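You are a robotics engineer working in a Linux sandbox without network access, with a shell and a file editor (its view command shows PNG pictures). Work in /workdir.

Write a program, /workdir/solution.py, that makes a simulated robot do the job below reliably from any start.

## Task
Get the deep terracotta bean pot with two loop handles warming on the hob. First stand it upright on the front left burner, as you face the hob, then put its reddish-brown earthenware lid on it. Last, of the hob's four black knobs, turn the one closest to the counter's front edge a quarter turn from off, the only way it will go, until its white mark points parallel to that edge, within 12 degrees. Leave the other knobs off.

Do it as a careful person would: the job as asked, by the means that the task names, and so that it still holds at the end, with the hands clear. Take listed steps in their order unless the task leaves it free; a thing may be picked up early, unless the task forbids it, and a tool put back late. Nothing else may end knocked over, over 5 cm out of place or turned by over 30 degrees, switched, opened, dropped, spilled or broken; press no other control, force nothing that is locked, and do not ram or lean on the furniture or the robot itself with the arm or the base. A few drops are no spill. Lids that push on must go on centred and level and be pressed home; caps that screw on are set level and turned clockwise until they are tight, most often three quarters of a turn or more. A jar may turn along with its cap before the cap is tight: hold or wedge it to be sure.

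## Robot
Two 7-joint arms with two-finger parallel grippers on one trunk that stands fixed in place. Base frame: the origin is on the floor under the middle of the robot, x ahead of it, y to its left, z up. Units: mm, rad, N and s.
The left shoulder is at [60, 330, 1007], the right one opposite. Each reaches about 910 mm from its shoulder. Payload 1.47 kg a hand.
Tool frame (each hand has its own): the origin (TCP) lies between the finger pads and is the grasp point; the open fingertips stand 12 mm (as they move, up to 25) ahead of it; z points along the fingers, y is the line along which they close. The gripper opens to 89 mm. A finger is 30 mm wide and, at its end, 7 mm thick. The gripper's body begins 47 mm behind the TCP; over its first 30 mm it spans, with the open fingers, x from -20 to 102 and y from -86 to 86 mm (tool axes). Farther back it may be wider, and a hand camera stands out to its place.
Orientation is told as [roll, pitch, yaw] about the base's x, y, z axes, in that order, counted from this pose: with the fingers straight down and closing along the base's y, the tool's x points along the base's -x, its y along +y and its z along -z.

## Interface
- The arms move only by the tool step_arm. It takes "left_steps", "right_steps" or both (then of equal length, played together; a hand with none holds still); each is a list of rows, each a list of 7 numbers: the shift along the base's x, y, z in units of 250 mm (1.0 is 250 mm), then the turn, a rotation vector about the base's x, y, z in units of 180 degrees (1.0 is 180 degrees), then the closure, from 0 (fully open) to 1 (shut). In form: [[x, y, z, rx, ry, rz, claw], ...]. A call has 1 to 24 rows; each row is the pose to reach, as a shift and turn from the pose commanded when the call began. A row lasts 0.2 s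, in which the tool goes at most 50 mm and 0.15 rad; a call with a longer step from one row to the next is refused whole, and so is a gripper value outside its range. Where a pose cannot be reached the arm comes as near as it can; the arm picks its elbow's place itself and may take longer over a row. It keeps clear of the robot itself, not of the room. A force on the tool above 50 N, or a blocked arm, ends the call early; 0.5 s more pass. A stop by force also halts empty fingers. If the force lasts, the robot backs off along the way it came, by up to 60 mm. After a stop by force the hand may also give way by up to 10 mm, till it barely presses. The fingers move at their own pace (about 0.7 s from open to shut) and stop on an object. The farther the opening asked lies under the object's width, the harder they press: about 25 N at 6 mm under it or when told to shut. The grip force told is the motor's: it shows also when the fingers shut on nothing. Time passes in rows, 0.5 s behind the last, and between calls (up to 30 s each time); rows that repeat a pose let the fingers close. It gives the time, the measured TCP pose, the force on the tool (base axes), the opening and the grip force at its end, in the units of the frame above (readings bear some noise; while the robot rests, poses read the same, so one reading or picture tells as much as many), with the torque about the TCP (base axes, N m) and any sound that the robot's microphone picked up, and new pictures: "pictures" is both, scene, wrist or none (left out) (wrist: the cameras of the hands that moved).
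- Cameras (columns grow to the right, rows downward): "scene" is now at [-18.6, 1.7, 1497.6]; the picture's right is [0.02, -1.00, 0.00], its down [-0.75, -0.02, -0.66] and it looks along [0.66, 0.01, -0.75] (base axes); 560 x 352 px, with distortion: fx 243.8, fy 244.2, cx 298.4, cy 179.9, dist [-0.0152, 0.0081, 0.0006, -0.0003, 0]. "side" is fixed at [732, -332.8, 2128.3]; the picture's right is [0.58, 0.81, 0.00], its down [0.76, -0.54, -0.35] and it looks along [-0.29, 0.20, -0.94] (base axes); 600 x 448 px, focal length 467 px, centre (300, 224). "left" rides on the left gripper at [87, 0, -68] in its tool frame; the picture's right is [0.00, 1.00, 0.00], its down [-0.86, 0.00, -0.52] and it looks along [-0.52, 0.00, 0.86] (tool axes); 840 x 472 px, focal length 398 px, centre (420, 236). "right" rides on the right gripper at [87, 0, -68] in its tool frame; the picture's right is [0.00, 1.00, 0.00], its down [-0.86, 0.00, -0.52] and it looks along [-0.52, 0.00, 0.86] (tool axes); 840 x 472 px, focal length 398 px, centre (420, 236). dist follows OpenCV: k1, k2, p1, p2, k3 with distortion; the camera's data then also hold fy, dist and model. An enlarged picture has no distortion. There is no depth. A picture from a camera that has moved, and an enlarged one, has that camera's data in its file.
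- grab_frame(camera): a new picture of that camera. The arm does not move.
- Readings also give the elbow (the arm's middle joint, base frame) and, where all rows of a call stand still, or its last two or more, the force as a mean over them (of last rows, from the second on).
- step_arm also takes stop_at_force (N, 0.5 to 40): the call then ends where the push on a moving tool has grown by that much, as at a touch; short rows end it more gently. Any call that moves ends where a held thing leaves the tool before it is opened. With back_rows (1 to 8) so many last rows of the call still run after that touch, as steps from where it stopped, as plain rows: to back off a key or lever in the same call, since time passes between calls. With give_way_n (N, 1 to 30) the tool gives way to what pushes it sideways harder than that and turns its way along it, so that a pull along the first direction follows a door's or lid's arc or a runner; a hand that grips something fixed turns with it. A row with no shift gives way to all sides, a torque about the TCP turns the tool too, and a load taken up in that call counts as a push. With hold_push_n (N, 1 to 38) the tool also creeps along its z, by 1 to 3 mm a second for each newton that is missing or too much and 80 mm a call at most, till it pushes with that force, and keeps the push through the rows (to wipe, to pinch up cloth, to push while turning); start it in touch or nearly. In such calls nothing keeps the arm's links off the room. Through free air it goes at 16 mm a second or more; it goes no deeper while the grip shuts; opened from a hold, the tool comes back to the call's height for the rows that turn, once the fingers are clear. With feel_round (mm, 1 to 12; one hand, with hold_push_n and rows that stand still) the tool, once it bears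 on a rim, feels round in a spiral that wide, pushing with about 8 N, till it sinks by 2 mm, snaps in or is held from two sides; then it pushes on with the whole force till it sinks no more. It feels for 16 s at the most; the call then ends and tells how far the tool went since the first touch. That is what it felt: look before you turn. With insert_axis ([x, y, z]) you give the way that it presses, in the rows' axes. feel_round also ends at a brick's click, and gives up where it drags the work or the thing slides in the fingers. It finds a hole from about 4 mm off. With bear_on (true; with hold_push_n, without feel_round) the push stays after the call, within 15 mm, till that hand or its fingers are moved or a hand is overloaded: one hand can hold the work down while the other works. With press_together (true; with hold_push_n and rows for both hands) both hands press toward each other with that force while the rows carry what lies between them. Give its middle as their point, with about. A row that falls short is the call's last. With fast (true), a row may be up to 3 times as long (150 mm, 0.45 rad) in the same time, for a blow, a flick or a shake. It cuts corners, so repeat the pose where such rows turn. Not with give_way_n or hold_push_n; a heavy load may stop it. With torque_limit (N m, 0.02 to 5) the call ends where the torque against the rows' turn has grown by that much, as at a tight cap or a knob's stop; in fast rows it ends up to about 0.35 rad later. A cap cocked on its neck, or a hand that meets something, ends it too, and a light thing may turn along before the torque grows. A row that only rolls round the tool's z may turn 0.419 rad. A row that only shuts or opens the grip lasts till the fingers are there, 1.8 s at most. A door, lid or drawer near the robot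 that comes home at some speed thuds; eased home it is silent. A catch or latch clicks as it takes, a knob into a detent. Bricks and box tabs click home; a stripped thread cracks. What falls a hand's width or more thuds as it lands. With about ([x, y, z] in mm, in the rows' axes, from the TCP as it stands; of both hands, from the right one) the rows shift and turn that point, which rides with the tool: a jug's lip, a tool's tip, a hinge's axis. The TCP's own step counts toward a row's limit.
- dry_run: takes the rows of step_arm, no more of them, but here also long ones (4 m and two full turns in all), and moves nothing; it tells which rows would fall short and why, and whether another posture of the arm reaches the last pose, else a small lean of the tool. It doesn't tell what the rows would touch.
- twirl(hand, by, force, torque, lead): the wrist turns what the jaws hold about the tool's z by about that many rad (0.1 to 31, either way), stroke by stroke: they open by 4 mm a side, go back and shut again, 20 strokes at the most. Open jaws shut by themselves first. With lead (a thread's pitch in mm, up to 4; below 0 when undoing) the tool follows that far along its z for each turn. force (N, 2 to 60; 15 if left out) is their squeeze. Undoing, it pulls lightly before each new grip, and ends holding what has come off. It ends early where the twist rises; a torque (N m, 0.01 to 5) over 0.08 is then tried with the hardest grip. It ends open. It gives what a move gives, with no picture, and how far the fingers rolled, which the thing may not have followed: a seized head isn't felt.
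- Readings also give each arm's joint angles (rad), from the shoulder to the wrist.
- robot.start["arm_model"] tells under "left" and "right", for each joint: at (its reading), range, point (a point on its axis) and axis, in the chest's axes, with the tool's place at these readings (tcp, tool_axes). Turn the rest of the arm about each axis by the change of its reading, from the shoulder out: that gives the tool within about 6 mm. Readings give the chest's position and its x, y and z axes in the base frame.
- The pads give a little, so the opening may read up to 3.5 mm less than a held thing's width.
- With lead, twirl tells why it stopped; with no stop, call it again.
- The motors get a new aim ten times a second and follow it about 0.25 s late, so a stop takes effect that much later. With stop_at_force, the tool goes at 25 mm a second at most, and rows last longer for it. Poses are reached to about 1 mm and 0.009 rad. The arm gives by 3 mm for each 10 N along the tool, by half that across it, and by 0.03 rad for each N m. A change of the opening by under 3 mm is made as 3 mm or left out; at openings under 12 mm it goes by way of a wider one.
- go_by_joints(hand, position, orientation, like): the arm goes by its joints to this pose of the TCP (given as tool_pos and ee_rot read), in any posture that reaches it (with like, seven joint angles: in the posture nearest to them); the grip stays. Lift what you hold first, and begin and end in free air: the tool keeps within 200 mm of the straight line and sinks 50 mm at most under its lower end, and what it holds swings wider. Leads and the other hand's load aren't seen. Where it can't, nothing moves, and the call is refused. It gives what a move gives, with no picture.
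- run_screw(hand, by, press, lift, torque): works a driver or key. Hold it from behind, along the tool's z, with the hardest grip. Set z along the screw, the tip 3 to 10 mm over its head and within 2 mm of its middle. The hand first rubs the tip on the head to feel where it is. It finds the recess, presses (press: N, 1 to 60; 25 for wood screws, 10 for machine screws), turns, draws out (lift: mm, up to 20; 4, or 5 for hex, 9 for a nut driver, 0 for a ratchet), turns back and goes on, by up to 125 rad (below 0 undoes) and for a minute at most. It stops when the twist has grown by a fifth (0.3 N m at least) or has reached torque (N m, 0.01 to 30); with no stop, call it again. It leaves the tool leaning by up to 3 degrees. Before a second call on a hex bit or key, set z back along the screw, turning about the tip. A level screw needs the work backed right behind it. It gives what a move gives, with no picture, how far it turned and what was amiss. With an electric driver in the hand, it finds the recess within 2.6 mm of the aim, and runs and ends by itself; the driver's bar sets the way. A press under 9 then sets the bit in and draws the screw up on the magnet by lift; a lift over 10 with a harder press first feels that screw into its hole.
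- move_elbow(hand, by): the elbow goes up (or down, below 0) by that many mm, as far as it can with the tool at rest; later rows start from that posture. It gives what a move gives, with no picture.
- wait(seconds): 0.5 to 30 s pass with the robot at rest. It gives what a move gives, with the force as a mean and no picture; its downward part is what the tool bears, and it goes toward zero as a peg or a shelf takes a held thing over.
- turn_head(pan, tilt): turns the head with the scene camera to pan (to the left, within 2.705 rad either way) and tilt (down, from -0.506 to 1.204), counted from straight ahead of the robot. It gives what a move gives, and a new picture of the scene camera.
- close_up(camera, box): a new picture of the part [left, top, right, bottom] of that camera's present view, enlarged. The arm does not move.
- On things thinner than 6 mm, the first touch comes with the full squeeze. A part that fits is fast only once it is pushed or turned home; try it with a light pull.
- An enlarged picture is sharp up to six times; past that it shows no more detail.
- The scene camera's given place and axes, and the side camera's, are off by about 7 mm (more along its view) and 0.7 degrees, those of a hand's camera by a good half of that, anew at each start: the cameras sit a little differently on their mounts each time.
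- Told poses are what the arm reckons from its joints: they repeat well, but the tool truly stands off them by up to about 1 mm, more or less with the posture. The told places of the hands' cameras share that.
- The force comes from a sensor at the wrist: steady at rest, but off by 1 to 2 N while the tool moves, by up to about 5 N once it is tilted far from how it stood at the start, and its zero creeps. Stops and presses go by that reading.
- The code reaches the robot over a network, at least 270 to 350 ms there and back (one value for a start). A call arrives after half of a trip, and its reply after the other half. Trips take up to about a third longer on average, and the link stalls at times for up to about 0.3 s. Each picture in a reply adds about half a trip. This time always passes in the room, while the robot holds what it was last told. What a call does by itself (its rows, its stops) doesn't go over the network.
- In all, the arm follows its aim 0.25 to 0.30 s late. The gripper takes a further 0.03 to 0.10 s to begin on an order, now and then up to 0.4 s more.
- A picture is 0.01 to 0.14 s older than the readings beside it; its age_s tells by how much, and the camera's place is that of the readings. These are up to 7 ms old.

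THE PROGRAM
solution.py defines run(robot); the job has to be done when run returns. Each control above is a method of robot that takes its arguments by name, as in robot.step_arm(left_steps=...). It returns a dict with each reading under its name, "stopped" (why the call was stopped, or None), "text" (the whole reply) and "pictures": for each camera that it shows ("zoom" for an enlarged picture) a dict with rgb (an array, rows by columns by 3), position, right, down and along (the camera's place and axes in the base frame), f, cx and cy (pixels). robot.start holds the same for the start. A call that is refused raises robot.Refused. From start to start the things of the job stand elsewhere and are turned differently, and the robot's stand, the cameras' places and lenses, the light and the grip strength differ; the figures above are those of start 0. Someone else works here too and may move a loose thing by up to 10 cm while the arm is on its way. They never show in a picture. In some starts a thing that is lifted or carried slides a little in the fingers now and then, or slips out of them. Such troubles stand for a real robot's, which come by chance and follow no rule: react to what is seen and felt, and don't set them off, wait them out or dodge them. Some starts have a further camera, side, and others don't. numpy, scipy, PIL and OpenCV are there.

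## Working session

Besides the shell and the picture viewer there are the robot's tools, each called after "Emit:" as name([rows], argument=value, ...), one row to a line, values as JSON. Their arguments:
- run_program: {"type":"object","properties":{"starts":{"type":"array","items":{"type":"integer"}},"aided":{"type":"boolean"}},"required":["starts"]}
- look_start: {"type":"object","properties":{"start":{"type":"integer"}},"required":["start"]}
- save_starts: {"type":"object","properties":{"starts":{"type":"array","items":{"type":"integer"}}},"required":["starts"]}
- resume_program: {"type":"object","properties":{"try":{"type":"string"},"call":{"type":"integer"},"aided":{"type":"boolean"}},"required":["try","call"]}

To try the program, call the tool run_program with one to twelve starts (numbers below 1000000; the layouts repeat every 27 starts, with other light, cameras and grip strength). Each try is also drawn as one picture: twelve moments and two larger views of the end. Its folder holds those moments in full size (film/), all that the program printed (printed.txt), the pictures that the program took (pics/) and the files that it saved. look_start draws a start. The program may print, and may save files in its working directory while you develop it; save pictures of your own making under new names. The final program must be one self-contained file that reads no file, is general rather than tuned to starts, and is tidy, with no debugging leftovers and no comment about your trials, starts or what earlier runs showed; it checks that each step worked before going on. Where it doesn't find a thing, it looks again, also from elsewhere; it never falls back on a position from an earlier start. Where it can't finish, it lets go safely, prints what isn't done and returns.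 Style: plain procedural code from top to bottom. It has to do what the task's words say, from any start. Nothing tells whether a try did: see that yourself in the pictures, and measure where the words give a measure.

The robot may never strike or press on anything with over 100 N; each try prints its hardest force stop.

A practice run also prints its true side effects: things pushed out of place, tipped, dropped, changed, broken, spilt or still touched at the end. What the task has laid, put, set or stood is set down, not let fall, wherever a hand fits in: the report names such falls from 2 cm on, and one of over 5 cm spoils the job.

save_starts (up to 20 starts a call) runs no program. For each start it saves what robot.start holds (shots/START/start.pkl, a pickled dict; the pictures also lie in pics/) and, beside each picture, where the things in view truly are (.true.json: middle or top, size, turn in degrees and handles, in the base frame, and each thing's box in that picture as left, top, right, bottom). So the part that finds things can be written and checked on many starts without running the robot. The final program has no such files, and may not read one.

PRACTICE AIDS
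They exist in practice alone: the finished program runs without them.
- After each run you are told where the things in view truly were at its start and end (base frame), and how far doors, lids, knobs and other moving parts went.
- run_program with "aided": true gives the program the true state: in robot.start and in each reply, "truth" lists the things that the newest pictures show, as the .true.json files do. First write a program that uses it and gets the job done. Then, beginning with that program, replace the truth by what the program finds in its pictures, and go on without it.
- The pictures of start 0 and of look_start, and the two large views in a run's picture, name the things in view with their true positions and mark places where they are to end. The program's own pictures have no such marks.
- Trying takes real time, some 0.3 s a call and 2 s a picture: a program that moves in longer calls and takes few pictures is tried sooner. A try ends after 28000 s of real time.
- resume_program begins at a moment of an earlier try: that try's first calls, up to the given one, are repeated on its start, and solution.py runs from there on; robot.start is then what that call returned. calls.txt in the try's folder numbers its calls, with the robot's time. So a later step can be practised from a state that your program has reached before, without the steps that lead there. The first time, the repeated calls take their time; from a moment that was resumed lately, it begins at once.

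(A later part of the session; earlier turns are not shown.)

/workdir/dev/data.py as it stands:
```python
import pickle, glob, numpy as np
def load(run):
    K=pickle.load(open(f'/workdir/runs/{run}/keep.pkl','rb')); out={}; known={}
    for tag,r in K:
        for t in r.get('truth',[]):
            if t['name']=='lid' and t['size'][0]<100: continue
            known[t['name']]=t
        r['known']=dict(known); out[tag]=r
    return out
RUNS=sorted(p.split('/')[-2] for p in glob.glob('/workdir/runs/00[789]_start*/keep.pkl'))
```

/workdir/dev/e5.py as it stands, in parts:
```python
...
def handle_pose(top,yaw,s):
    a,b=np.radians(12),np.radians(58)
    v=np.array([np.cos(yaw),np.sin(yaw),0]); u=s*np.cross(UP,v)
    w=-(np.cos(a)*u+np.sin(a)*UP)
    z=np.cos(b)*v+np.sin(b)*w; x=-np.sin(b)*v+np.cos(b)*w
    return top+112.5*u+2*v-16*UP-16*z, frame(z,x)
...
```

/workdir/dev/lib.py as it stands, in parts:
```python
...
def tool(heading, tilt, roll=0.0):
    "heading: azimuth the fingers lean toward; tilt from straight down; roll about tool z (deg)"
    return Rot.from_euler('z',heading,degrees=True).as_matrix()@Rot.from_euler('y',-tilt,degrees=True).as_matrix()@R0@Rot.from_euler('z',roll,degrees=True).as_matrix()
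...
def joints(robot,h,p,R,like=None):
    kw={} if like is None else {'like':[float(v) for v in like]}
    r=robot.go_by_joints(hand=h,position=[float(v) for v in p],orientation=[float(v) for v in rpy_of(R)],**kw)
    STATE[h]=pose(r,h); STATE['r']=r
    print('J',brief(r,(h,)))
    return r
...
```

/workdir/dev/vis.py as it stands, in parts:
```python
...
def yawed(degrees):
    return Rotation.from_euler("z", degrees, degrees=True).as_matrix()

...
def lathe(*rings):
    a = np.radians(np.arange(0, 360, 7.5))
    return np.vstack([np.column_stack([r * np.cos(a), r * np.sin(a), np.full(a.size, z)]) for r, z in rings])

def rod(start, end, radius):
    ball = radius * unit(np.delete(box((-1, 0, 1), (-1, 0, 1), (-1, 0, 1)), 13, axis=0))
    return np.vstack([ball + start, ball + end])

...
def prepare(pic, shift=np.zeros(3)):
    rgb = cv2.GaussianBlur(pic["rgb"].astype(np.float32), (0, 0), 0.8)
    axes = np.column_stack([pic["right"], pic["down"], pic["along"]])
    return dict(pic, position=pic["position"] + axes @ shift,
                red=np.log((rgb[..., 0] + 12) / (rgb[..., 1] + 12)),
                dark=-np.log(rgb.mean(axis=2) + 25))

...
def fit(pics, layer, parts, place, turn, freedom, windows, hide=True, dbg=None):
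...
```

View /workdir/view/m.png

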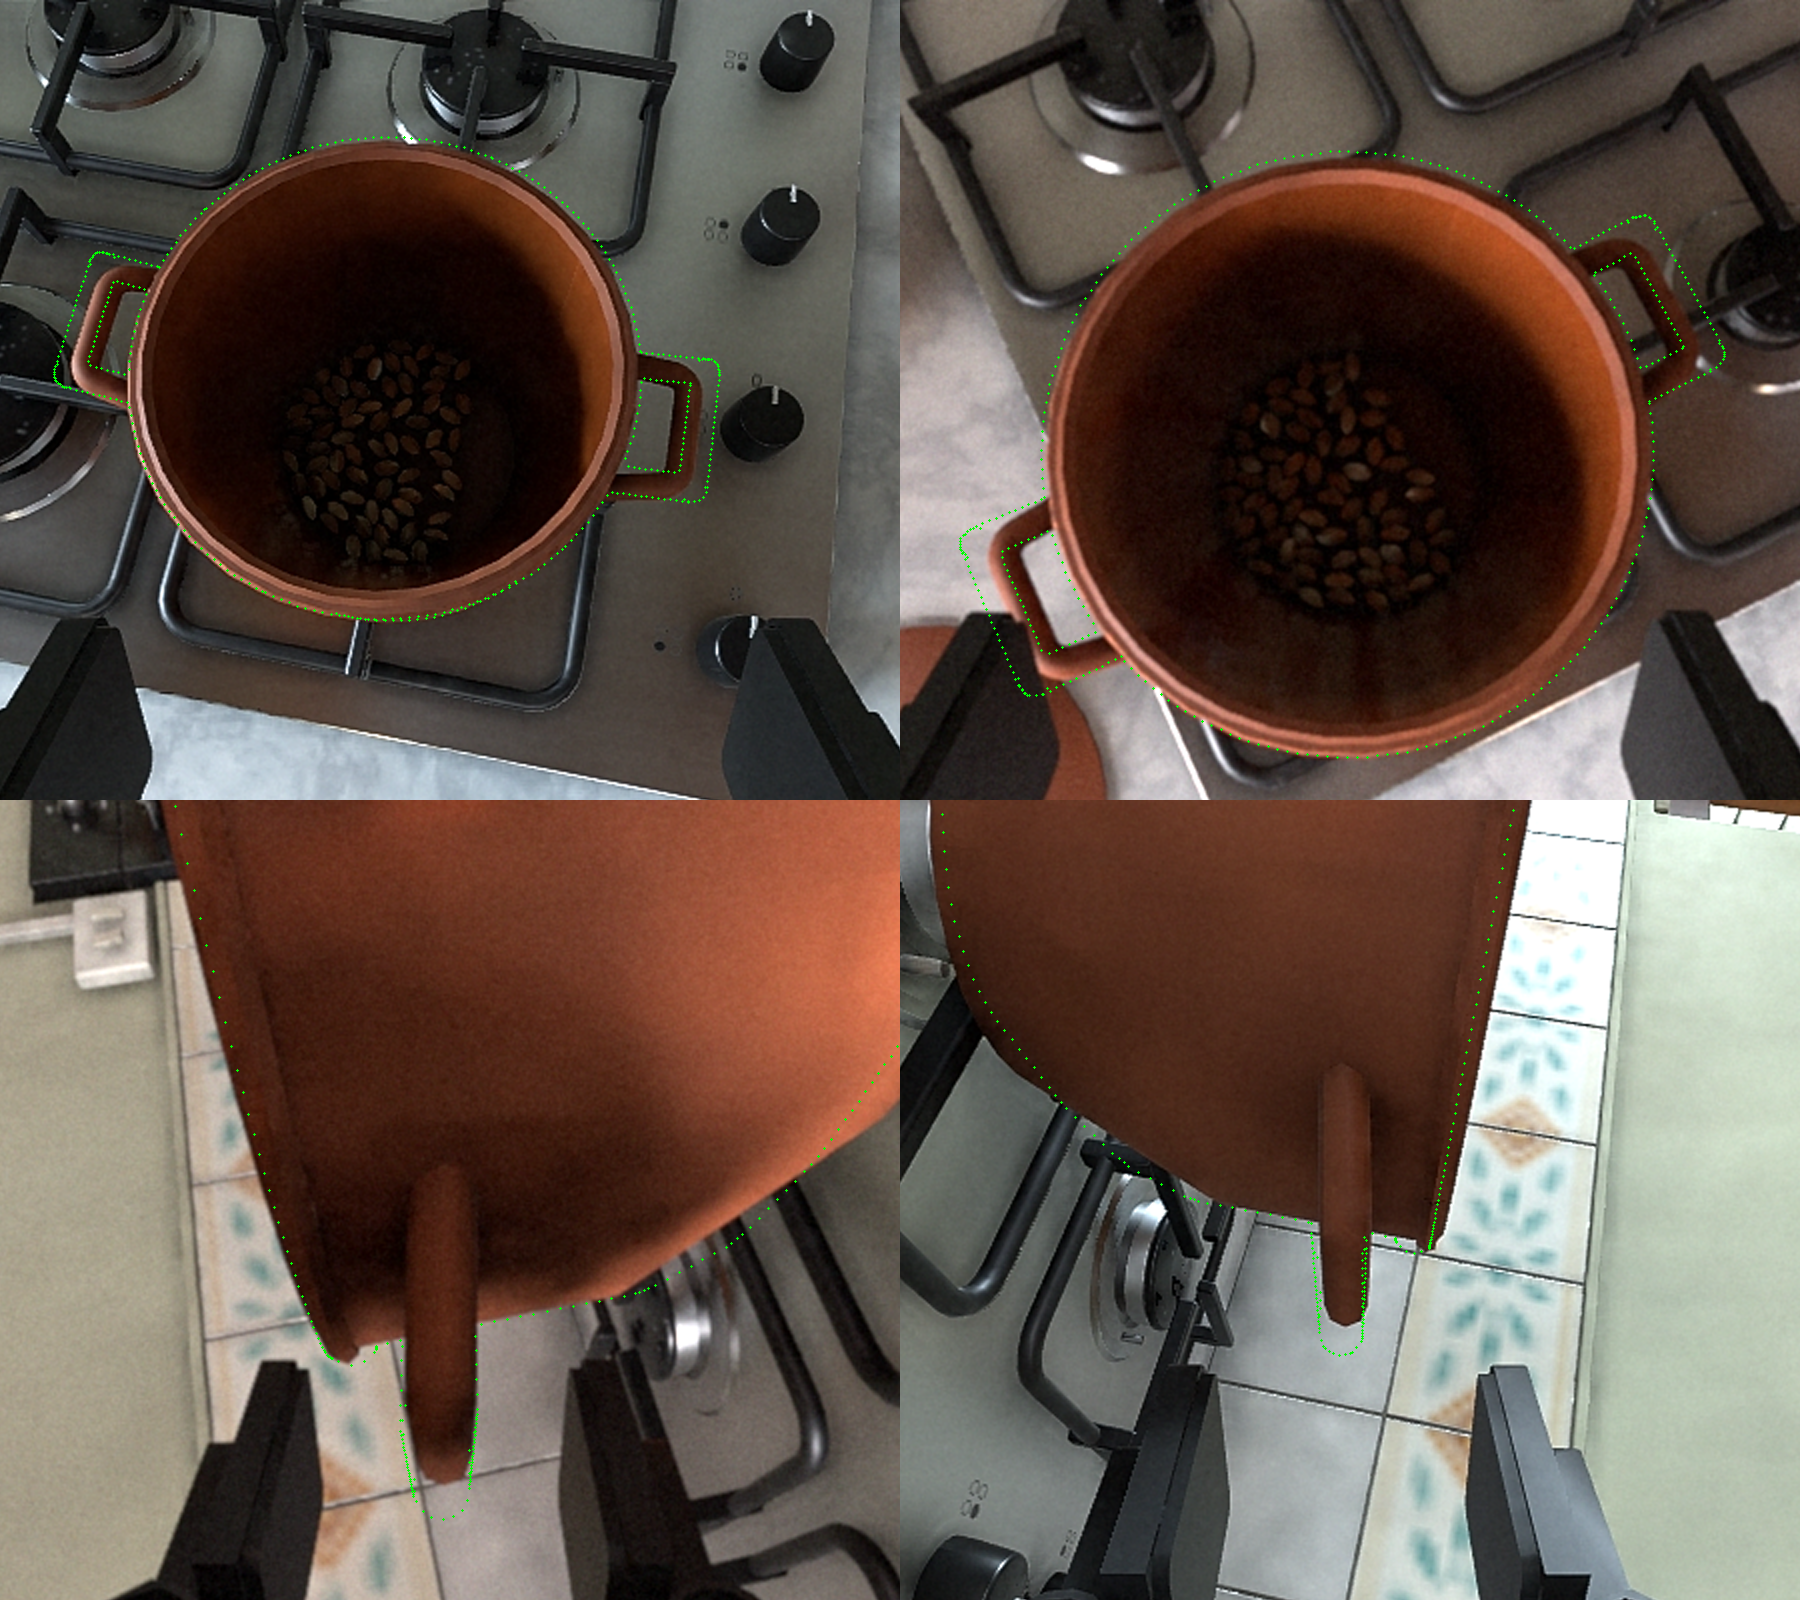

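```bash
cd /workdir; cat > dev/g11.py <<'E'
import sys,time; sys.path.insert(0,'dev')
from vis import *
from data import *
np.set_printoptions(precision=1,suppress=True,linewidth=200)
CAL=pickle.load(open('dev/cal.pkl','rb'))
def handle(s):
    c=[np.array([v,s*u,z]) for v,u,z in ((-21.5,84,99),(-21.5,102,103),(-15,108.3,104.5),(15,108.3,104.5),(21.5,102,103),(21.5,84,99))]
    return [rod(c[i],c[i+1],4.6) for i in range(5)]
POT=[lathe((60,0),(66,6),(84.5,60),(84.5,114)),lathe((85,114),(87.5,117),(85,121))]+handle(1)+handle(-1)
DD={run:load(run) for run in RUNS}
for views in ((('far','left'),('far','right'),('pre','left'),('pre','right'),('at','left'),('at','right')),(('look','right'),('look','left'),('potlook','left'))):
    P=[];Rs=[];N=[]
    for run,D in DD.items():
        for tag,h in views:
            if tag not in D: continue
            t=D[tag]['known']['bean pot']; foot=np.array(t['centre'])-[0,0,60]; R=yawed(t['yaw']+90)
            d={}; pic=prepare(D[tag]['pictures'][h],CAL[run,h])
            fit([pic],'red',POT,foot,R,np.zeros(6),(6,),dbg=d)
            k=d['drop']>.2; P.append((d['points'][k]-foot)@R); Rs.append(d['res'][k]); N.append(d['normals'][k])
    P=np.vstack(P);Rs=np.concatenate(Rs);N=np.vstack(N); r=np.hypot(P[:,0],P[:,1])
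    for z in [*range(0,114,6),114,117,121]:
        m=(abs(P[:,2]-z)<(3 if z<114 else 1.5))&(r<89)
        if m.sum()>10: print(f'z{z} r{r[m].mean():.0f} n{m.sum()} nz{N[m,2].mean():.1f} {np.median(Rs[m]):.1f}',end=' | ')
    print()
    for nm,m in (('up',(r>92)&(N[:,2]>.7)),('down',(r>92)&(N[:,2]<-.7)),('outer',(abs(P[:,1])>110)&(abs(N[:,1])>.7)),('inner',(abs(P[:,1])<107)&(r>95)&(abs(N[:,1])>.7)),('sideout',(r>92)&(abs(P[:,0])>24)&(abs(N[:,0])>.7)),('sidein',(r>92)&(abs(P[:,0])<20)&(abs(N[:,0])>.7))):
        if m.sum()>10: print(nm,m.sum(),np.percentile(Rs[m],[25,50,75]),end=' | ')
    print()
for run,D in DD.items():
    print(run)
    for tag,hs in (('look',('right',)),('look',('left','right')),('far',('left','right')),('pre',('left','right')),('at',('left','right')),('there',('left','right')),('off',('left','right')),('potlook',('left',))):
        t=D[tag]['known']['bean pot']; foot=np.array(t['centre'])-[0,0,60]; R=yawed(t['yaw']+90)
        pics=[prepare(D[tag]['pictures'][h],CAL[run,h]) for h in hs]; s=''
        for fr in (UPRIGHT,ANY):
            p,Rr,sup=fit(pics,'red',POT,foot+[3,-3,3],R,fr,(10,6,3,2))
            s+=f' {p+Rr@[0,0,104]-foot-[0,0,104]} rot {np.degrees(Rotation.from_matrix(Rr@R.T).as_rotvec())} sup {sup:.2f} |'
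        print('  ',tag,len(hs),s)
E
python dev/g11.py
```

```text
z0 r60 n444 nz-0.8 -0.3 | z6 r66 n421 nz-0.6 -1.5 | z12 r68 n69 nz-0.3 -1.8 | z18 r70 n70 nz-0.3 -1.5 | z24 r72 n60 nz-0.3 -1.5 | z30 r74 n74 nz-0.3 -1.2 | z36 r76 n71 nz-0.3 -0.9 | z42 r78 n65 nz-0.3 -0.6 | z48 r80 n66 nz-0.3 -0.5 | z54 r82 n67 nz-0.3 0.0 | z60 r84 n191 nz-0.2 0.6 | z66 r84 n61 nz0.0 0.3 | z72 r84 n62 nz0.0 0.0 | z78 r84 n72 nz0.0 0.0 | z84 r84 n59 nz0.0 0.0 | z90 r84 n16 nz0.0 0.3 | z102 r85 n19 nz0.2 0.0 | z108 r84 n60 nz0.0 -0.3 | z114 r85 n120 nz-0.7 -0.6 | z117 r87 n107 nz-0.2 -0.3 | z121 r85 n2047 nz1.0 0.0 | 
up 1134 [-1.5 -1.2 -0.6] | down 1191 [0.6 1.2 1.5] | outer 342 [-0.3  0.3  0.9] | 
z6 r66 n195 nz-0.5 0.9 | z12 r68 n22 nz-0.3 0.9 | z18 r70 n16 nz-0.3 1.0 | z24 r72 n17 nz-0.3 4.5 | z30 r74 n19 nz-0.3 3.0 | z36 r76 n24 nz-0.3 1.9 | z42 r79 n18 nz-0.3 0.9 | z48 r80 n18 nz-0.3 1.5 | z54 r82 n24 nz-0.3 1.8 | z60 r84 n222 nz-0.1 0.9 | z66 r85 n19 nz0.0 0.6 | z72 r85 n17 nz0.0 0.9 | z78 r85 n24 nz0.0 0.9 | z84 r85 n18 nz0.0 0.7 | z90 r85 n13 nz0.0 0.9 | z96 r85 n16 nz0.0 1.0 | z102 r87 n13 nz-0.1 3.0 | z117 r87 n1787 nz0.3 0.3 | z121 r85 n314 nz0.6 0.0 | 
outer 688 [-1.5 -0.6  0.6] | inner 445 [0.  0.9 1.2] | sideout 591 [-0.6  0.3  1.2] | sidein 344 [-1.2 -0.3  0.6] | 
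007_start0
   look 1  [-0.7  2.   1.4] rot [ 0.   0.  -0.1] sup 0.97 | [-0.9  2.1  1.1] rot [-0.4 -0.8 -0.1] sup 0.96 |
   look 2  [-0.5  2.   1.1] rot [ 0.   0.  -0.1] sup 0.96 | [-0.7  2.2  1.1] rot [-0.3 -0.3 -0.2] sup 0.96 |
   far 2  [0.8 1.2 0.4] rot [ 0.   0.  -1.6] sup 0.98 | [ 1.3  1.6 -0.4] rot [ 0.4 -1.4 -0.8] sup 0.98 |
   pre 2  [1.2 1.7 0.5] rot [0.  0.  0.5] sup 0.84 | [ 1.5  1.2 -0.1] rot [ 0.3  1.2 -0.1] sup 0.93 |
   at 2  [-0.   0.8  0.4] rot [0.  0.  3.3] sup 0.77 | [-0.5  1.   0. ] rot [0.5 0.7 2.6] sup 0.85 |
   there 2  [-0.   1.1  0.4] rot [0.  0.  1.8] sup 0.81 | [0.5 1.1 0.3] rot [-0.1  0.7  3.3] sup 0.81 |
   off 2  [-0.5  0.6 -0.4] rot [ 0.   0.  -0.1] sup 0.97 | [-0.6  0.5 -0.4] rot [-0.   1.4 -0.3] sup 0.96 |
   potlook 1  [-0.3  0.4  2.8] rot [ 0.   0.  -0.4] sup 0.99 | [-0.6  0.2  2.5] rot [ 0.6 -1.3 -0.3] sup 0.99 |
007_start1
   look 1  [-2.   0.8  0.3] rot [0. 0. 0.] sup 0.97 | [-2.   0.8 -0.1] rot [-0.3 -0.7 -0.1] sup 0.97 |
   look 2  [-1.7  0.7 -0.1] rot [ 0.  0. -0.] sup 0.92 | [-1.9  0.9 -0.4] rot [-0.6 -1.  -0.2] sup 0.93 |
   far 2  [ 0.7  0.3 -0.3] rot [0.  0.  0.2] sup 0.97 | [ 0.4  0.3 -1. ] rot [-0.3 -0.7 -0.2] sup 0.95 |
   pre 2  [-0.1  0.2 -0.2] rot [0. 0. 0.] sup 0.85 | [ 0.2  0.7 -0.5] rot [-0.2  1.7  0.6] sup 0.88 |
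   at 2  [-1.4  0.5 -0.9] rot [ 0.   0.  -0.4] sup 0.79 | [-0.8  0.5 -1.1] rot [-0.2  1.4  1.6] sup 0.82 |
   there 2  [-1.4  0.3 -0.1] rot [ 0.   0.  -0.3] sup 0.73 | [-1.4  0.4 -0.4] rot [-0.4  0.7  2.2] sup 0.76 |
   off 2  [-1.   1.7  0.9] rot [0.  0.  0.2] sup 0.81 | [-0.7  1.6  0.3] rot [ 0.5 -0.4  1.3] sup 0.83 |
   potlook 1  [-1.1  0.  -1.9] rot [0.  0.  0.1] sup 0.98 | [-1.5 -0.  -2.3] rot [ 0.  -1.5  0.1] sup 0.98 |
007_start16
   look 1  [-1.4  0.9  0.6] rot [ 0.   0.  -0.3] sup 0.97 | [-1.5  1.   0.3] rot [-0.3 -0.5 -0.4] sup 0.96 |
   look 2  [-1.3  0.9  0.5] rot [ 0.   0.  -0.3] sup 0.80 | [-1.3  0.8 -0.3] rot [ 0.1 -1.1 -0.3] sup 0.80 |
   far 2  [ 1.3  1.  -1.2] rot [ 0.   0.  -0.1] sup 0.99 | [ 1.3  1.1 -1.8] rot [ 0.1 -0.7 -0.2] sup 0.99 |
   pre 2  [ 1.5  0.3 -1.2] rot [0.  0.  0.2] sup 0.84 | [ 1.8  0.6 -1.1] rot [0.  1.6 1.1] sup 0.94 |
   at 2  [ 0.6  0.4 -1.5] rot [ 0.   0.  -0.4] sup 0.86 | [ 0.9  0.5 -1.5] rot [0.1 1.  0.3] sup 0.89 |
   there 2  [-0.3  0.7 -0.2] rot [0.  0.  3.5] sup 0.81 | [ 0.5  0.9 -0.4] rot [-0.2  0.9  4.3] sup 0.77 |
   off 2  [ 0.5  0.9 -1. ] rot [0.  0.  0.4] sup 0.95 | [ 1.   1.2 -1. ] rot [0.  1.8 1.1] sup 0.94 |
   potlook 1  [-0.6  1.  -0.1] rot [ 0.   0.  -0.3] sup 0.93 | [-0.9  0.3 -0. ] rot [ 1.4 -0.8 -0.2] sup 0.94 |
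007_start2
   look 1  [-0.6  0.9  1.4] rot [ 0.   0.  -0.1] sup 0.95 | [-0.6  0.8 -0.1] rot [-0.1 -2.  -0. ] sup 0.92 |
   look 2  [-0.   0.8  0.6] rot [ 0.   0.  -0.2] sup 0.91 | [-0.2  0.6  0.1] rot [ 0.4 -1.1  0.1] sup 0.92 |
   far 2  [-0.2  0.1 -1.1] rot [ 0.   0.  -1.7] sup 0.98 | [-0.3  0.3 -1.6] rot [ 0.1 -1.3 -1.5] sup 0.94 |
   pre 2  [ 0.6  0.3 -0.6] rot [ 0.   0.  -0.3] sup 0.86 | [ 1.2  0.1 -0.5] rot [ 0.   2.2 -0.5] sup 0.89 |
   at 2  [ 0.8  0.  -0.8] rot [0.  0.  0.1] sup 0.79 | [ 1.3  0.3 -0.8] rot [-0.   1.6  2.4] sup 0.86 |
   there 2  [-1.2  1.2 -0.2] rot [0.  0.  1.6] sup 0.76 | [-0.1  0.8 -0.4] rot [0.4 0.9 0.1] sup 0.83 |
   off 2  [ 0.8  0.1 -1. ] rot [ 0.   0.  -0.8] sup 0.84 | [ 0.2  0.3 -0.3] rot [0.5 0.8 1.3] sup 0.87 |
   potlook 1  [ 0.5 -0.2  0.5] rot [ 0.   0.  -0.1] sup 0.99 | [ 0.1 -0.6  0.4] rot [ 0.8 -1.2  0. ] sup 0.99 |
007_start23
   look 1  [-0.   0.6 -2.7] rot [ 0.   0.  -0.2] sup 0.96 | [-0.2  0.6 -3.1] rot [-0.1 -0.8 -0.3] sup 0.96 |
   look 2  [ 0.3  0.5 -3. ] rot [ 0.   0.  -0.4] sup 0.90 | [ 0.   0.7 -3.1] rot [-0.3 -0.7 -0.4] sup 0.91 |
   far 2  [-0.2  0.  -1.1] rot [ 0.   0.  -0.4] sup 0.95 | [-0.4  0.  -1.4] rot [-0.  -0.4 -0.9] sup 0.94 |
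   pre 2  [-0.3  0.4 -0.7] rot [ 0.   0.  -0.2] sup 0.91 | [ 0.   0.6 -0.9] rot [-0.2  1.5  0.1] sup 0.91 |
   at 2  [-1.6  0.3 -0.7] rot [0.  0.  1.3] sup 0.84 | [-1.7  0.4 -0.8] rot [-0.   0.7  2.2] sup 0.84 |
   there 2  [-1.3  0.3 -0.1] rot [0.  0.  2.8] sup 0.77 | [-1.1  0.5 -0.4] rot [-0.   0.4  5. ] sup 0.75 |
   off 2  [-0.4  0.4 -1. ] rot [ 0.  0. -0.] sup 0.94 | [-0.4  0.2 -1.2] rot [-0.1 -0.4 -0.2] sup 0.93 |
   potlook 1  [ 1.5 -1.6  0.4] rot [ 0.   0.  -0.1] sup 0.98 | [ 1.1 -1.7  0.2] rot [ 0.3 -1.1 -0. ] sup 0.99 |
007_start9
   look 1  [-0.4  0.2  0.4] rot [ 0.   0.  -0.3] sup 0.95 | [-0.6  0.2  0.2] rot [-0.1 -0.9 -0.2] sup 0.95 |
   look 2  [-0.2  0.2  0.2] rot [ 0.   0.  -0.4] sup 0.87 | [-0.3 -0.1 -1. ] rot [ 0.5 -2.3  0.1] sup 0.91 |
   far 2  [ 0.4 -0.6 -0.5] rot [ 0.   0.  -0.2] sup 0.99 | [ 0.2 -0.6 -1.1] rot [-0.1 -0.9 -0.9] sup 0.98 |
   pre 2  [ 0.4 -0.6 -0.7] rot [ 0.   0.  -0.1] sup 0.91 | [ 0.3 -0.5 -0.6] rot [ 0.2 -0.1 -0.3] sup 0.91 |
   at 2  [-0.8 -0.7 -0.3] rot [ 0.   0.  -3.9] sup 0.82 | [-1.2 -0.8 -0.7] rot [-0.3  1.2 -1.3] sup 0.82 |
   there 2  [-0.8 -0.8 -0.3] rot [ 0.   0.  -1.2] sup 0.76 | [-0.5 -0.7 -0.5] rot [-0.1  0.8 -0. ] sup 0.76 |
   off 2  [ 0.7 -1.1 -0.7] rot [ 0.   0.  -0.1] sup 0.95 | [ 0.4 -1.1  0.1] rot [0.7 0.9 0.9] sup 0.83 |
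   potlook 1  [ 0.9 -0.7 -0.9] rot [0.  0.  0.5] sup 0.94 | [ 0.5 -1.1 -1. ] rot [ 1.  -1.3  0.6] sup 0.94 |
```

```bash
cd /workdir; cat > dev/main.py <<'E'
"""Stand the bean pot on the front left burner, put its lid on and turn the front knob a quarter turn.

Things are found by matching the outlines of simple solid models to edges in the pictures: roughly with
the head camera, then exactly with a hand camera. Poses are 4 x 4 matrices in the base frame, lengths
are in mm and angles in degrees.
"""
import cv2
import numpy as np
from scipy import ndimage
from scipy.spatial.transform import Rotation


# ---------------------------------------------------------------- geometry

def unit(vectors):
    return vectors / np.linalg.norm(vectors, axis=-1, keepdims=True)


def shifted(x=0.0, y=0.0, z=0.0):
    pose = np.eye(4)
    pose[:3, 3] = x, y, z
    return pose


def turned(axes, angles):
    pose = np.eye(4)
    pose[:3, :3] = Rotation.from_euler(axes, angles, degrees=True).as_matrix()
    return pose


def place(pose):
    return pose[:3, 3]


def placed(pose, points):
    return points @ pose[:3, :3].T + place(pose)


def distance(pose, other):
    return np.linalg.norm(place(pose) - place(other))


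def offset(pose, other):
    """The level part of the way from one pose to another."""
    return (place(other) - place(pose))[:2]


def pointing(heading, lean):
    """Tool orientation with the fingers leaning from straight down toward a heading, camera in front."""
    return turned("ZYX", [heading, -lean, 180])


def grid(*axes):
    return np.stack(np.meshgrid(*axes), axis=-1).reshape(-1, len(axes)).astype(float)


def lathe(*rings):
    """Corners of a round solid given by (radius, height) pairs."""
    angle, index = grid(np.radians(np.arange(0, 360, 7.5)), range(len(rings))).T
    radius, height = np.array(rings)[index.astype(int)].T
    return np.column_stack([radius * np.cos(angle), radius * np.sin(angle), height])


def wire(radius, *bends):
    """Corners of the straight pieces of a bent rod."""
    ball = radius * unit(np.delete(grid((-1, 0, 1), (-1, 0, 1), (-1, 0, 1)), 13, axis=0))
    return [np.vstack([ball + start, ball + end]) for start, end in zip(bends, bends[1:])]


# ---------------------------------------------------------------- the things and the robot

POT_HEIGHT, LID_HEIGHT, LID_RADIUS, HOB_HEIGHT = 120, 42, 87, 48
HANDLE = [(-21.5, 84, 98), (-21.5, 102, 102), (-15, 108, 103.3), (15, 108, 103.3), (21.5, 102, 102), (21.5, 84, 98)]
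GRATE = (wire(4.3, (-85, 103, -31), (85, 103, -31)) + wire(4.3, (-85, -103, -31), (85, -103, -31))
         + wire(4.3, (103, -85, -31), (103, 85, -31)) + wire(4.3, (-103, -85, -31), (-103, 85, -31))
         + [grid((-4, 4), (side * 50, side * 104), (-10, 0)) for side in (-1, 1)]
         + [grid((side * 50, side * 104), (-4, 4), (-10, 0)) for side in (-1, 1)])
KNOB_TOP = shifted(-60, -415, -14)

# A model is a list of convex parts that stand out from their background in one layer of a picture.
# The hob's origin is the top of its front left burner; the pot's and the lid's is the middle of the foot.
HOB = {"name": "hob", "layer": "dark", "solid": False, "top": 100,
       "parts": [grid((-132, 372), (-461, 120), (-48, -42))]
       + [part + burner for burner in grid((0, 243), (0, -232), 0) for part in GRATE]
       + [placed(shifted(120 * n) @ KNOB_TOP, lathe((17, -28), (17, 0))) for n in range(4)]}
POT = {"name": "pot", "layer": "red", "solid": True, "top": POT_HEIGHT,
       "parts": [lathe((60, 0), (65, 6), (84.7, 60), (84.7, 114)), lathe((85, 114), (87.5, 117), (85, 121))]
       + wire(4.6, *HANDLE) + wire(4.6, *np.multiply(HANDLE, (1, -1, 1)))}
LID = {"name": "lid", "layer": "red", "solid": True, "top": 110,
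       "parts": [lathe((LID_RADIUS, 0), (LID_RADIUS, 3), (10, 16))]}
LID_KNOB = {"layer": "smooth", "solid": True, "parts": [lathe((12.5, LID_HEIGHT))]}
FINGERS = {"layer": "dark", "solid": True,
           "parts": [grid((-15, 15), (side * 44.3, side * 51.5), (-15, 12)) for side in (-1, 1)]}

# Which of x, y, z, roll, pitch and yaw a fit may change.
SHIFT, UPRIGHT, FREE = np.array([[1, 1, 1, 0, 0, 0], [1, 1, 1, 0, 0, 1], [1, 1, 1, 1, 1, 1]])

HANDS = {"left": 1, "right": -1}
SHOULDER = {hand: shifted(60, side * 330, 1007) for hand, side in HANDS.items()}
CAMERA_MOUNT = shifted(87, 0, -68) @ turned("YZ", [-31.2, 90])
PARKED = {"left": shifted(470, 470, 1270) @ pointing(10, 45), "right": shifted(470, -620, 1270) @ pointing(-25, 45)}
FORWARD_POSTURE = [0, -0.5, 0, 1.8, 0, 1.3, 0]
SIDEWAYS_POSTURE = [0.1, -0.2, 0, 2.1, 2.0, 0.9, 2.3]

# Tool poses in the frame of the thing that is gripped.
HANDLE_GRIP = {hand: shifted(2, side * 111.5, 103.5) @ turned("XZYZ", [side * 12, -side * 58, 90, 90 * side])
               @ shifted(z=-16) for hand, side in HANDS.items()}
LID_GRIP = shifted(-4, 0, 45) @ pointing(0, 38)
KNOB_GRIP = shifted(z=4) @ pointing(45, 0)


# ---------------------------------------------------------------- seeing

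def prepare(raw):
    """A picture without distortion, with its camera's pose and the layers that models are matched in."""
    rgb = raw["rgb"].astype(np.float32)
    if "dist" in raw:
        lens, plain = (np.array([[raw["f"], 0, raw["cx"]], [0, raw[fy], raw["cy"]], [0, 0, 1]]) for fy in ("fy", "f"))
        rgb = cv2.undistort(rgb, lens, np.array(raw["dist"]), None, plain)
    rgb = cv2.GaussianBlur(rgb, (0, 0), 0.8)
    dark = -np.log(rgb.mean(axis=2) + 25)
    camera = shifted(*raw["position"])
    camera[:3, :3] = np.column_stack([raw["right"], raw["down"], raw["along"]])
    return {"camera": camera, "f": raw["f"], "centre": np.array([raw["cx"], raw["cy"]]) - 0.5,
            "red": np.log((rgb[..., 0] + 12) / (rgb[..., 1] + 12)), "dark": dark,
            "smooth": -10 * ndimage.gaussian_gradient_magnitude(dark, 1.0)}


def project(pic, points):
    seen = (points - place(pic["camera"])) @ pic["camera"][:3, :3]
    return pic["centre"] + pic["f"] * seen[..., :2] / np.maximum(seen[..., 2:], 1.0)


def sample(pic, layer, points):
    pixels = project(pic, points)
    return ndimage.map_coordinates(pic[layer], [pixels[..., 1], pixels[..., 0]], order=1, cval=np.nan)


def silhouette(pic, thing, pose, but=None):
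    """Mask of the pixels that a thing covers, leaving out one part if asked."""
    mask = np.zeros(pic["dark"].shape, np.uint8)
    for part in thing["parts"]:
        if part is not but:
            cv2.fillConvexPoly(mask, cv2.convexHull(project(pic, placed(pose, part)).round().astype(np.int32)), 1)
    return mask


def outline(pic, thing, pose):
    """Points along a thing's outline as a camera sees it, and the outward direction at each."""
    points, normals = [], []
    for part in thing["parts"]:
        corners = placed(pose, part)
        hull = cv2.convexHull(project(pic, corners).astype(np.float32), returnPoints=False)[:, 0]
        loop = corners[np.append(hull, hull[0])]
        sides = np.diff(loop, axis=0)
        length = np.append(0, np.cumsum(np.linalg.norm(sides, axis=1)))
        along = np.arange(0.5, length[-1], 2.5)
        spots = np.column_stack([np.interp(along, length, column) for column in loop.T])
        out = unit(np.cross(sides[np.searchsorted(length, along) - 1], spots - place(pic["camera"])))
        shown = np.ones(len(spots), bool)
        if thing["solid"]:
            others = dict(pic, mask=silhouette(pic, thing, pose, but=part).astype(float))
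            shown = ~(sample(others, "mask", spots + out) > 0.5)
        points.append(spots[shown])
        normals.append(out[shown])
    return np.vstack(points), np.vstack(normals)


def search(pic, thing, middle, reach, step, yaws=(0,)):
    """The pose within reach of the middle whose outline has the most contrast."""
    shifts = grid(*(np.arange(-(far // step), far // step + 1) * step for far in reach))
    best, most = middle, -np.inf
    for yaw in yaws:
        pose = middle @ turned("z", yaw)
        points, normals = outline(pic, thing, pose)
        votes = np.zeros(len(shifts))
        for n in np.linspace(0, len(points) - 1, 30 * int(np.sqrt(len(thing["parts"]) + 3))).astype(int):
            inner, outer = (sample(pic, thing["layer"], shifts + points[n] + gap * normals[n]) for gap in (-step, step))
            votes += np.clip(np.nan_to_num(inner - outer), -0.5, 0.5)
        if votes.max() > most:
            best, most = shifted(*shifts[votes.argmax()]) @ pose, votes.max()
    return best


def edges(pic, thing, pose, window):
    """For each visible outline point: how it moves with the pose, and the edge nearest to it."""
    points, normals = outline(pic, thing, pose)
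    pixel = np.linalg.norm(points - place(pic["camera"]), axis=1, keepdims=True) / pic["f"]
    across = np.linspace(-window, window, 41)
    inner, outer = (sample(pic, thing["layer"], points[:, None] + (across + gap)[..., None] * normals[:, None])
                    for gap in (-1.5 * pixel, 1.5 * pixel))
    contrast = np.nan_to_num(inner - outer)
    best = np.argmax(contrast * (1 - 0.4 * (across / window) ** 2), axis=1)
    rows = np.column_stack([normals, np.cross(points - place(pose), normals) / 100,
                            across[best], contrast[np.arange(len(best)), best], pixel])
    return rows[np.isfinite(inner + outer)[:, 20]]


def fit(pics, thing, pose, freedom, window):
    """Pulls a pose onto the edges within a window. Returns it with the share of the outline that agrees."""
    for window in np.geomspace(window, 2.5, 5):
        rows = np.vstack([edges(pic, thing, pose, window) for pic in pics])
        if len(rows) < 30:
            return pose, 0.0
        slope, (miss, contrast, pixel) = rows[:, :6] * freedom, rows[:, 6:].T
        change = np.zeros(6)
        for scale in window * np.array([1, 0.5, 0.3, 0.2, 0.15, 0.15]):
            weight = np.clip(contrast / 0.3, 0, 1) ** 2 / (1 + ((miss - slope @ change) / scale) ** 2) ** 2
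            change = np.linalg.solve(slope.T @ (slope * weight[:, None]) + 0.05 * np.eye(6), slope.T @ (weight * miss))
        pose = shifted(*change[:3]) @ pose
        pose[:3, :3] = Rotation.from_rotvec(change[3:] / 100).as_matrix() @ pose[:3, :3]
    return pose, np.mean((contrast > 0.12) & (np.abs(miss - slope @ change) < 1 + pixel))


def mount_error(raws):
    """How far a hand camera sits off its told place, from where the open fingers show in its pictures."""
    pic = prepare(dict(raws[0], rgb=np.mean([raw["rgb"] for raw in raws], axis=0)))
    pic["camera"] = np.eye(4)
    told = np.linalg.inv(CAMERA_MOUNT)
    seen, agreed = fit([pic], FINGERS, search(pic, FINGERS, told, (10, 10, 16), 1.0), SHIFT, 2.5)
    return shifted(*(place(told) - place(seen))) if agreed > 0.4 else np.eye(4)
E
cat > dev/t1.py <<'E'
import sys,time; sys.path.insert(0,'dev')
from main import *
from data import *
import lib
np.set_printoptions(precision=1,suppress=True,linewidth=200)
print(np.abs(pointing(20,38)[:3,:3]-lib.tool(20,38,180)).max())
for h,s in HANDS.items():
    exec(open('dev/e5.py').read().split('KNOWN={}')[0],vars(lib))
    p,R=lib.handle_pose(np.array([0,0,120.]),0,s); print(p,place(HANDLE_GRIP[h]),np.abs(R-HANDLE_GRIP[h][:3,:3]).max())
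CAL=pickle.load(open('dev/cal.pkl','rb'))
for run in RUNS:
    D=load(run)
    r=D['look']; p,R=lib.pose(r,'left'); T=shifted(*p); T[:3,:3]=R
    if run==RUNS[0]: print(np.round(np.linalg.inv(T@CAMERA_MOUNT)@prepare(r['pictures']['left'])['camera'],3).tolist())
    for h,tags in (('left',('start','parkL','look','potlook','lidfar')),('right',('start','parkR','look','knobfar'))):
        tags=[t for t in tags if t in D]; t0=time.time()
        print(run,h,CAL[run,h],*[place(mount_error([D[t]['pictures'][h] for t in tags[:n]])) for n in range(2,len(tags)+1)],'nostart',place(mount_error([D[t]['pictures'][h] for t in tags[1:3]])),round(time.time()-t0,1))
E
python dev/t1.py
```

```text
Traceback (most recent call last):
  File "/workdir/dev/t1.py", line 2, in <module>
    from main import *
  File "/workdir/dev/main.py", line 106, in <module>
    HANDLE_GRIP = {hand: shifted(2, side * 111.5, 103.5) @ turned("XZYZ", [side * 12, -side * 58, 90, 90 * side])
                                                           ~~~~~~^^^^^^^^^^^^^^^^^^^^^^^^^^^^^^^^^^^^^^^^^^^^^^^^
  File "/workdir/dev/main.py", line 27, in turned
    pose[:3, :3] = Rotation.from_euler(axes, angles, degrees=True).as_matrix()
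                   ~~~~~~~~~~~~~~~~~~~^^^^^^^^^^^^^^^^^^^^^^^^^^^^
  File "scipy/spatial/transform/_rotation.pyx", line 1413, in scipy.spatial.transform._rotation.Rotation.from_euler
ValueError: Expected axis specification to be a non-empty string of upto 3 characters, got XZYZ
```

```bash
cd /workdir; python - <<'E'
s=open('dev/main.py').read()
a=s.index('HANDLE_GRIP ='); b=s.index('LID_GRIP =')
s=s[:a]+'''HANDLE_GRIP = {hand: shifted(2, side * 111.5, 103.5) @ turned("x", side * 12) @ pointing(-side * 58, 90)
               @ turned("z", side * 90) @ shifted(z=-16) for hand, side in HANDS.items()}
'''+s[b:]
open('dev/main.py','w').write(s)
E
python dev/t1.py
```

```text
1.6653345369377348e-16
[ -6.5 125.8 106.8] [ -6.5 124.8 106.3] 5.551115123125783e-16
[  -6.5 -125.8  106.8] [  -6.5 -124.8  106.3] 5.551115123125783e-16
[[1.0, 0.001, -0.002, -0.554], [-0.001, 1.0, -0.002, -0.1], [0.002, 0.002, 1.0, 0.227], [0.0, 0.0, 0.0, 1.0]]
007_start0 left [ 1.2  0.3 10.9] [ 1.2  0.3 10.9] [ 1.2  0.2 10.9] [ 1.2  0.2 10.8] [ 1.2  0.3 10.8] nostart [ 1.2  0.3 10.8] 1.3
007_start0 right [ 1.8 -1.6 -5.5] [ 1.8 -1.7 -5.4] [ 1.8 -1.7 -5.4] nostart [ 1.8 -1.7 -5.3] 0.8
007_start1 left [ 1.6  0.9 -5. ] [ 1.6  1.  -5. ] [ 1.6  0.9 -5. ] [ 1.6  0.9 -5. ] [ 1.6  0.9 -5.1] nostart [ 1.6  0.9 -5. ] 1.1
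007_start1 right [ 0.5  0.3 -3.6] [ 0.5  0.3 -3.6] [ 0.5  0.3 -3.5] [ 0.5  0.3 -3.5] nostart [ 0.5  0.3 -3.5] 0.9
007_start16 left [-0.1 -1.6  3.4] [-0.1 -1.6  3.2] [-0.1 -1.5  3.3] [-0.1 -1.5  3.3] [-0.1 -1.5  3.3] nostart [-0.1 -1.5  3.3] 0.8
007_start16 right [-1.6 -0.4  8.1] [-1.6 -0.4  8.2] [-1.6 -0.4  8.2] [-1.6 -0.4  7.9] nostart [-1.6 -0.4  8.2] 0.5
007_start2 left [1.6 2.5 4.1] [1.5 2.4 4.1] [1.5 2.5 4.2] [1.5 2.5 4. ] [1.5 2.4 3.9] nostart [1.5 2.5 4.2] 0.7
007_start2 right [ 4.5  2.9 -0.1] [ 4.5  2.9 -0.1] [4.5 2.9 0. ] nostart [4.5 2.8 0.1] 0.4
007_start23 left [-2.9 -0.4 10.6] [-2.9 -0.4 10.7] [-2.9 -0.4 10.7] [-2.9 -0.4 10.6] [-2.9 -0.5 10.7] nostart [-2.9 -0.5 10.6] 0.9
007_start23 right [ 2.9 -0.  -7.5] [ 2.9 -0.3 -7.3] [ 2.9 -0.2 -7.3] [ 2.9 -0.2 -7.3] nostart [ 2.9 -0.2 -7.4] 0.5
007_start9 left [-1.7  0.   5.8] [-1.7  0.   5.8] [-1.7  0.1  5.8] [-1.7  0.   5.8] [-1.7  0.   5.8] nostart [-1.7  0.   6. ] 1.1
007_start9 right [7.8 2.9 2.1] [7.8 2.9 2.1] [7.7 2.9 2.1] [7.8 2.8 1.9] nostart [7.7 2.8 2.2] 0.5
```

```bash
cd /workdir; cat > dev/t2.py <<'E'
import sys,time,json; sys.path.insert(0,'dev')
from main import *
from data import *
np.set_printoptions(precision=0,suppress=True,linewidth=200)
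yaw=lambda p: np.degrees(np.arctan2(p[1,0],p[0,0]))
items=[]
for run in RUNS:
    D=load(run); items.append((run[4:],D['head']['pictures']['scene'],D['head']['known']))
for i in range(27):
    s=pickle.load(open(f'shots/{i}/start.pkl','rb')); T={}
    import glob
    for f in glob.glob(f'shots/{i}/pics/*.true.json'):
        for t in json.load(open(f))['things']:
            if not(t['name']=='lid' and t['size'][0]<100): T[t['name']]=t
    items.append((i,s['pictures']['scene'],T))
for nm,raw,T in items:
    pic=prepare(raw); t0=time.time()
    top=np.array(T['hob front left ring']['top'])
    hob=search(pic,HOB,shifted(680,0,980),(220,300,110),10); h0=place(hob)-top
    hob,s=fit([pic],HOB,hob,UPRIGHT,10); t1=time.time()
    H=shifted(*top)
    pot=search(pic,POT,H@shifted(100,-150),(260,400,20),8); pot,sp=fit([pic],POT,pot,SHIFT,10); t2=time.time()
    pic['red'][cv2.dilate(silhouette(pic,POT,pot),np.ones((3,3)))>0]=np.nan
    lid=search(pic,LID,H@shifted(50,0,-20),(320,700,40),8); lid,sl=fit([pic],LID,lid,SHIFT,10); t3=time.time()
    print(nm,'hob',h0,place(hob)-top,f'{yaw(hob):.1f} {s:.2f} pot',place(pot)-T['bean pot']['centre']+[0,0,60],f'{sp:.2f} lid',place(lid)-T['lid']['centre']+[0,0,21],f'{sl:.2f} t {t1-t0:.1f} {t2-t1:.1f} {t3-t2:.1f}')
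E
python dev/t2.py
```

```text
start0 hob [10. -5. 12.] [ 4. -3. 15.] 0.0 0.76 pot [ 2.  0. 12.] 1.00 lid [7. 3. 4.] 1.00 t 1.7 0.4 1.5
start1 hob [10.  5.  2.] [-2.  5.  6.] 0.7 0.76 pot [-4.  8.  3.] 0.98 lid [  9.  12. -10.] 1.00 t 1.6 0.4 1.7
start16 hob [  0. -15. -18.] [ -2.  -9. -14.] -1.2 0.76 pot [ -7.  -7. -17.] 0.99 lid [  8.  -5. -19.] 1.00 t 2.9 0.8 3.0
start2 hob [10. -5. 12.] [-4. -2. 21.] -1.0 0.73 pot [-9.  3. 16.] 0.95 lid [14.  1. 10.] 1.00 t 2.8 0.5 2.0
start23 hob [ 0. -5.  2.] [-9. -0.  9.] 0.4 0.77 pot [-10.   3.   8.] 0.99 lid [-6.  2.  0.] 1.00 t 3.0 0.7 1.9
start9 hob [ 20.   5. -18.] [ 3.  7. -3.] -0.2 0.74 pot [ 3.  9. -9.] 0.98 lid [ 14.  13. -16.] 1.00 t 1.9 0.4 2.1
0 hob [-10.   5.  22.] [ 2. -1. 16.] 0.3 0.71 pot [ 2.  1. 13.] 1.00 lid [7. 3. 6.] 1.00 t 2.9 0.8 2.2
1 hob [0. 5. 2.] [-3.  3.  5.] 0.7 0.71 pot [-5.  8.  4.] 0.86 lid [  7.  10. -10.] 0.89 t 2.8 0.6 2.4
2 hob [10. -5. 12.] [-5. -1. 22.] -0.9 0.70 pot [-11.   4.  17.] 0.97 lid [13.  1. 10.] 1.00 t 2.8 0.4 1.4
3 hob [0. 5. 2.] [4. 2. 1.] 0.3 0.69 pot [-1.  8.  1.] 0.99 lid [ 16.   7. -14.] 0.95 t 1.7 0.5 1.4
4 hob [ 0. -5. 12.] [-1. -2. 17.] -0.2 0.72 pot [-4.  4. 13.] 0.88 lid [14.  0.  3.] 1.00 t 1.6 0.5 1.5
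5 hob [ 0. -5. 12.] [ 8. -2.  6.] 0.4 0.71 pot [5. 2. 8.] 0.95 lid [14.  2. -7.] 1.00 t 1.7 0.6 1.8
6 hob [ 0. -5.  2.] [-2. -2.  4.] -0.9 0.67 pot [-10.   3.   6.] 0.91 lid [12.  5. -7.] 0.81 t 2.5 0.6 2.5
7 hob [-10.   5.   2.] [-2.  2. -1.] -0.5 0.67 pot [-3.  3. -7.] 0.90 lid [ 9.  9. -8.] 1.00 t 3.1 0.8 2.5
8 hob [20. -5. 12.] [ 1. -2. 22.] -0.2 0.75 pot [ 3. -0. 13.] 0.81 lid [ 9. -1. 11.] 1.00 t 3.1 0.8 2.8
9 hob [ 20.   5. -18.] [ 5.  6. -8.] -0.0 0.73 pot [-2. 11. -6.] 0.90 lid [ 14.  14. -20.] 1.00 t 3.2 0.7 2.2
10 hob [-20.   5.  12.] [-4.  7.  6.] -0.2 0.59 pot [-17.  11.   9.] 0.99 lid [ 3. 13.  5.] 0.63 t 3.1 0.8 2.7
11 hob [ 10.  -5. -18.] [-3. -4. -7.] 0.5 0.67 pot [  2.   2. -14.] 0.75 lid [  9.   5. -25.] 1.00 t 3.5 0.7 2.4
12 hob [ 0. -5.  2.] [-10.  -5.  11.] 0.3 0.51 pot [-16.   0.  10.] 0.99 lid [ 5.  3. -8.] 1.00 t 3.0 0.7 1.6
13 hob [10.  5. -8.] [-10.   9.   6.] 0.1 0.70 pot [-8. 11. -1.] 0.75 lid [-4. 12.  1.] 1.00 t 1.8 0.6 2.3
14 hob [-20.  -5.  -8.] [-20.  -8.  -3.] 0.1 0.66 pot [-33.   2.   4.] 0.89 lid [ -7.  -2. -18.] 1.00 t 2.8 0.7 2.2
15 hob [0. 5. 2.] [-3.  4. -0.] 0.6 0.73 pot [-4.  9. -0.] 0.89 lid [  8.  12. -17.] 1.00 t 2.6 0.7 2.3
16 hob [ 10. -15. -28.] [ -3. -10. -14.] -0.9 0.70 pot [-11.  -6. -15.] 0.89 lid [  9.  -5. -20.] 1.00 t 3.0 0.6 2.6
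17 hob [ 0. -5. 12.] [ 4. -5.  9.] -0.3 0.73 pot [-4.  3.  8.] 0.96 lid [16. -2. -5.] 1.00 t 3.1 0.7 2.2
18 hob [-10.  -5.  12.] [-7. -4. 11.] -0.5 0.74 pot [-14.  -0.   9.] 0.91 lid [ 0. -1.  4.] 1.00 t 2.8 0.7 2.4
19 hob [-10. -15.   2.] [ -0. -14.  -3.] -0.0 0.67 pot [-6. -9. -2.] 0.84 lid [ 13.  -7. -20.] 1.00 t 2.7 0.6 2.5
20 hob [ 20. -15.  -8.] [  4. -10.  -1.] 0.0 0.71 pot [ 11.  -7. -11.] 0.73 lid [ 8. -7. -9.] 1.00 t 2.5 0.7 1.7
21 hob [-10.   5.   2.] [-5.  6.  2.] 0.5 0.58 pot [-5.  9. -1.] 0.81 lid [  2.  14. -14.] 1.00 t 1.9 0.4 1.4
22 hob [-20.  -5.   2.] [-4. -9. -7.] 0.1 0.70 pot [  1.  -5. -15.] 0.80 lid [ 13.  -2. -26.] 1.00 t 1.7 0.4 1.4
23 hob [-10.   5.  12.] [-9.  1. 10.] 0.4 0.68 pot [-12.   6.  10.] 0.94 lid [-4.  3.  1.] 1.00 t 1.7 0.4 2.2
24 hob [-20.  -5.  12.] [-7. -3.  5.] -0.5 0.73 pot [-10.   2.   2.] 0.81 lid [ 5.  1. -7.] 1.00 t 2.7 0.8 2.4
25 hob [ 0. -5. -8.] [-9. -1.  1.] -0.2 0.58 pot [-19.   7.   4.] 0.96 lid [ 11.  13. -22.] 1.00 t 2.9 0.7 2.4
26 hob [0. 5. 2.] [3. 3. 3.] -0.6 0.74 pot [-1.  4. -2.] 0.86 lid [10.  8. -1.] 1.00 t 2.7 0.6 2.4
```

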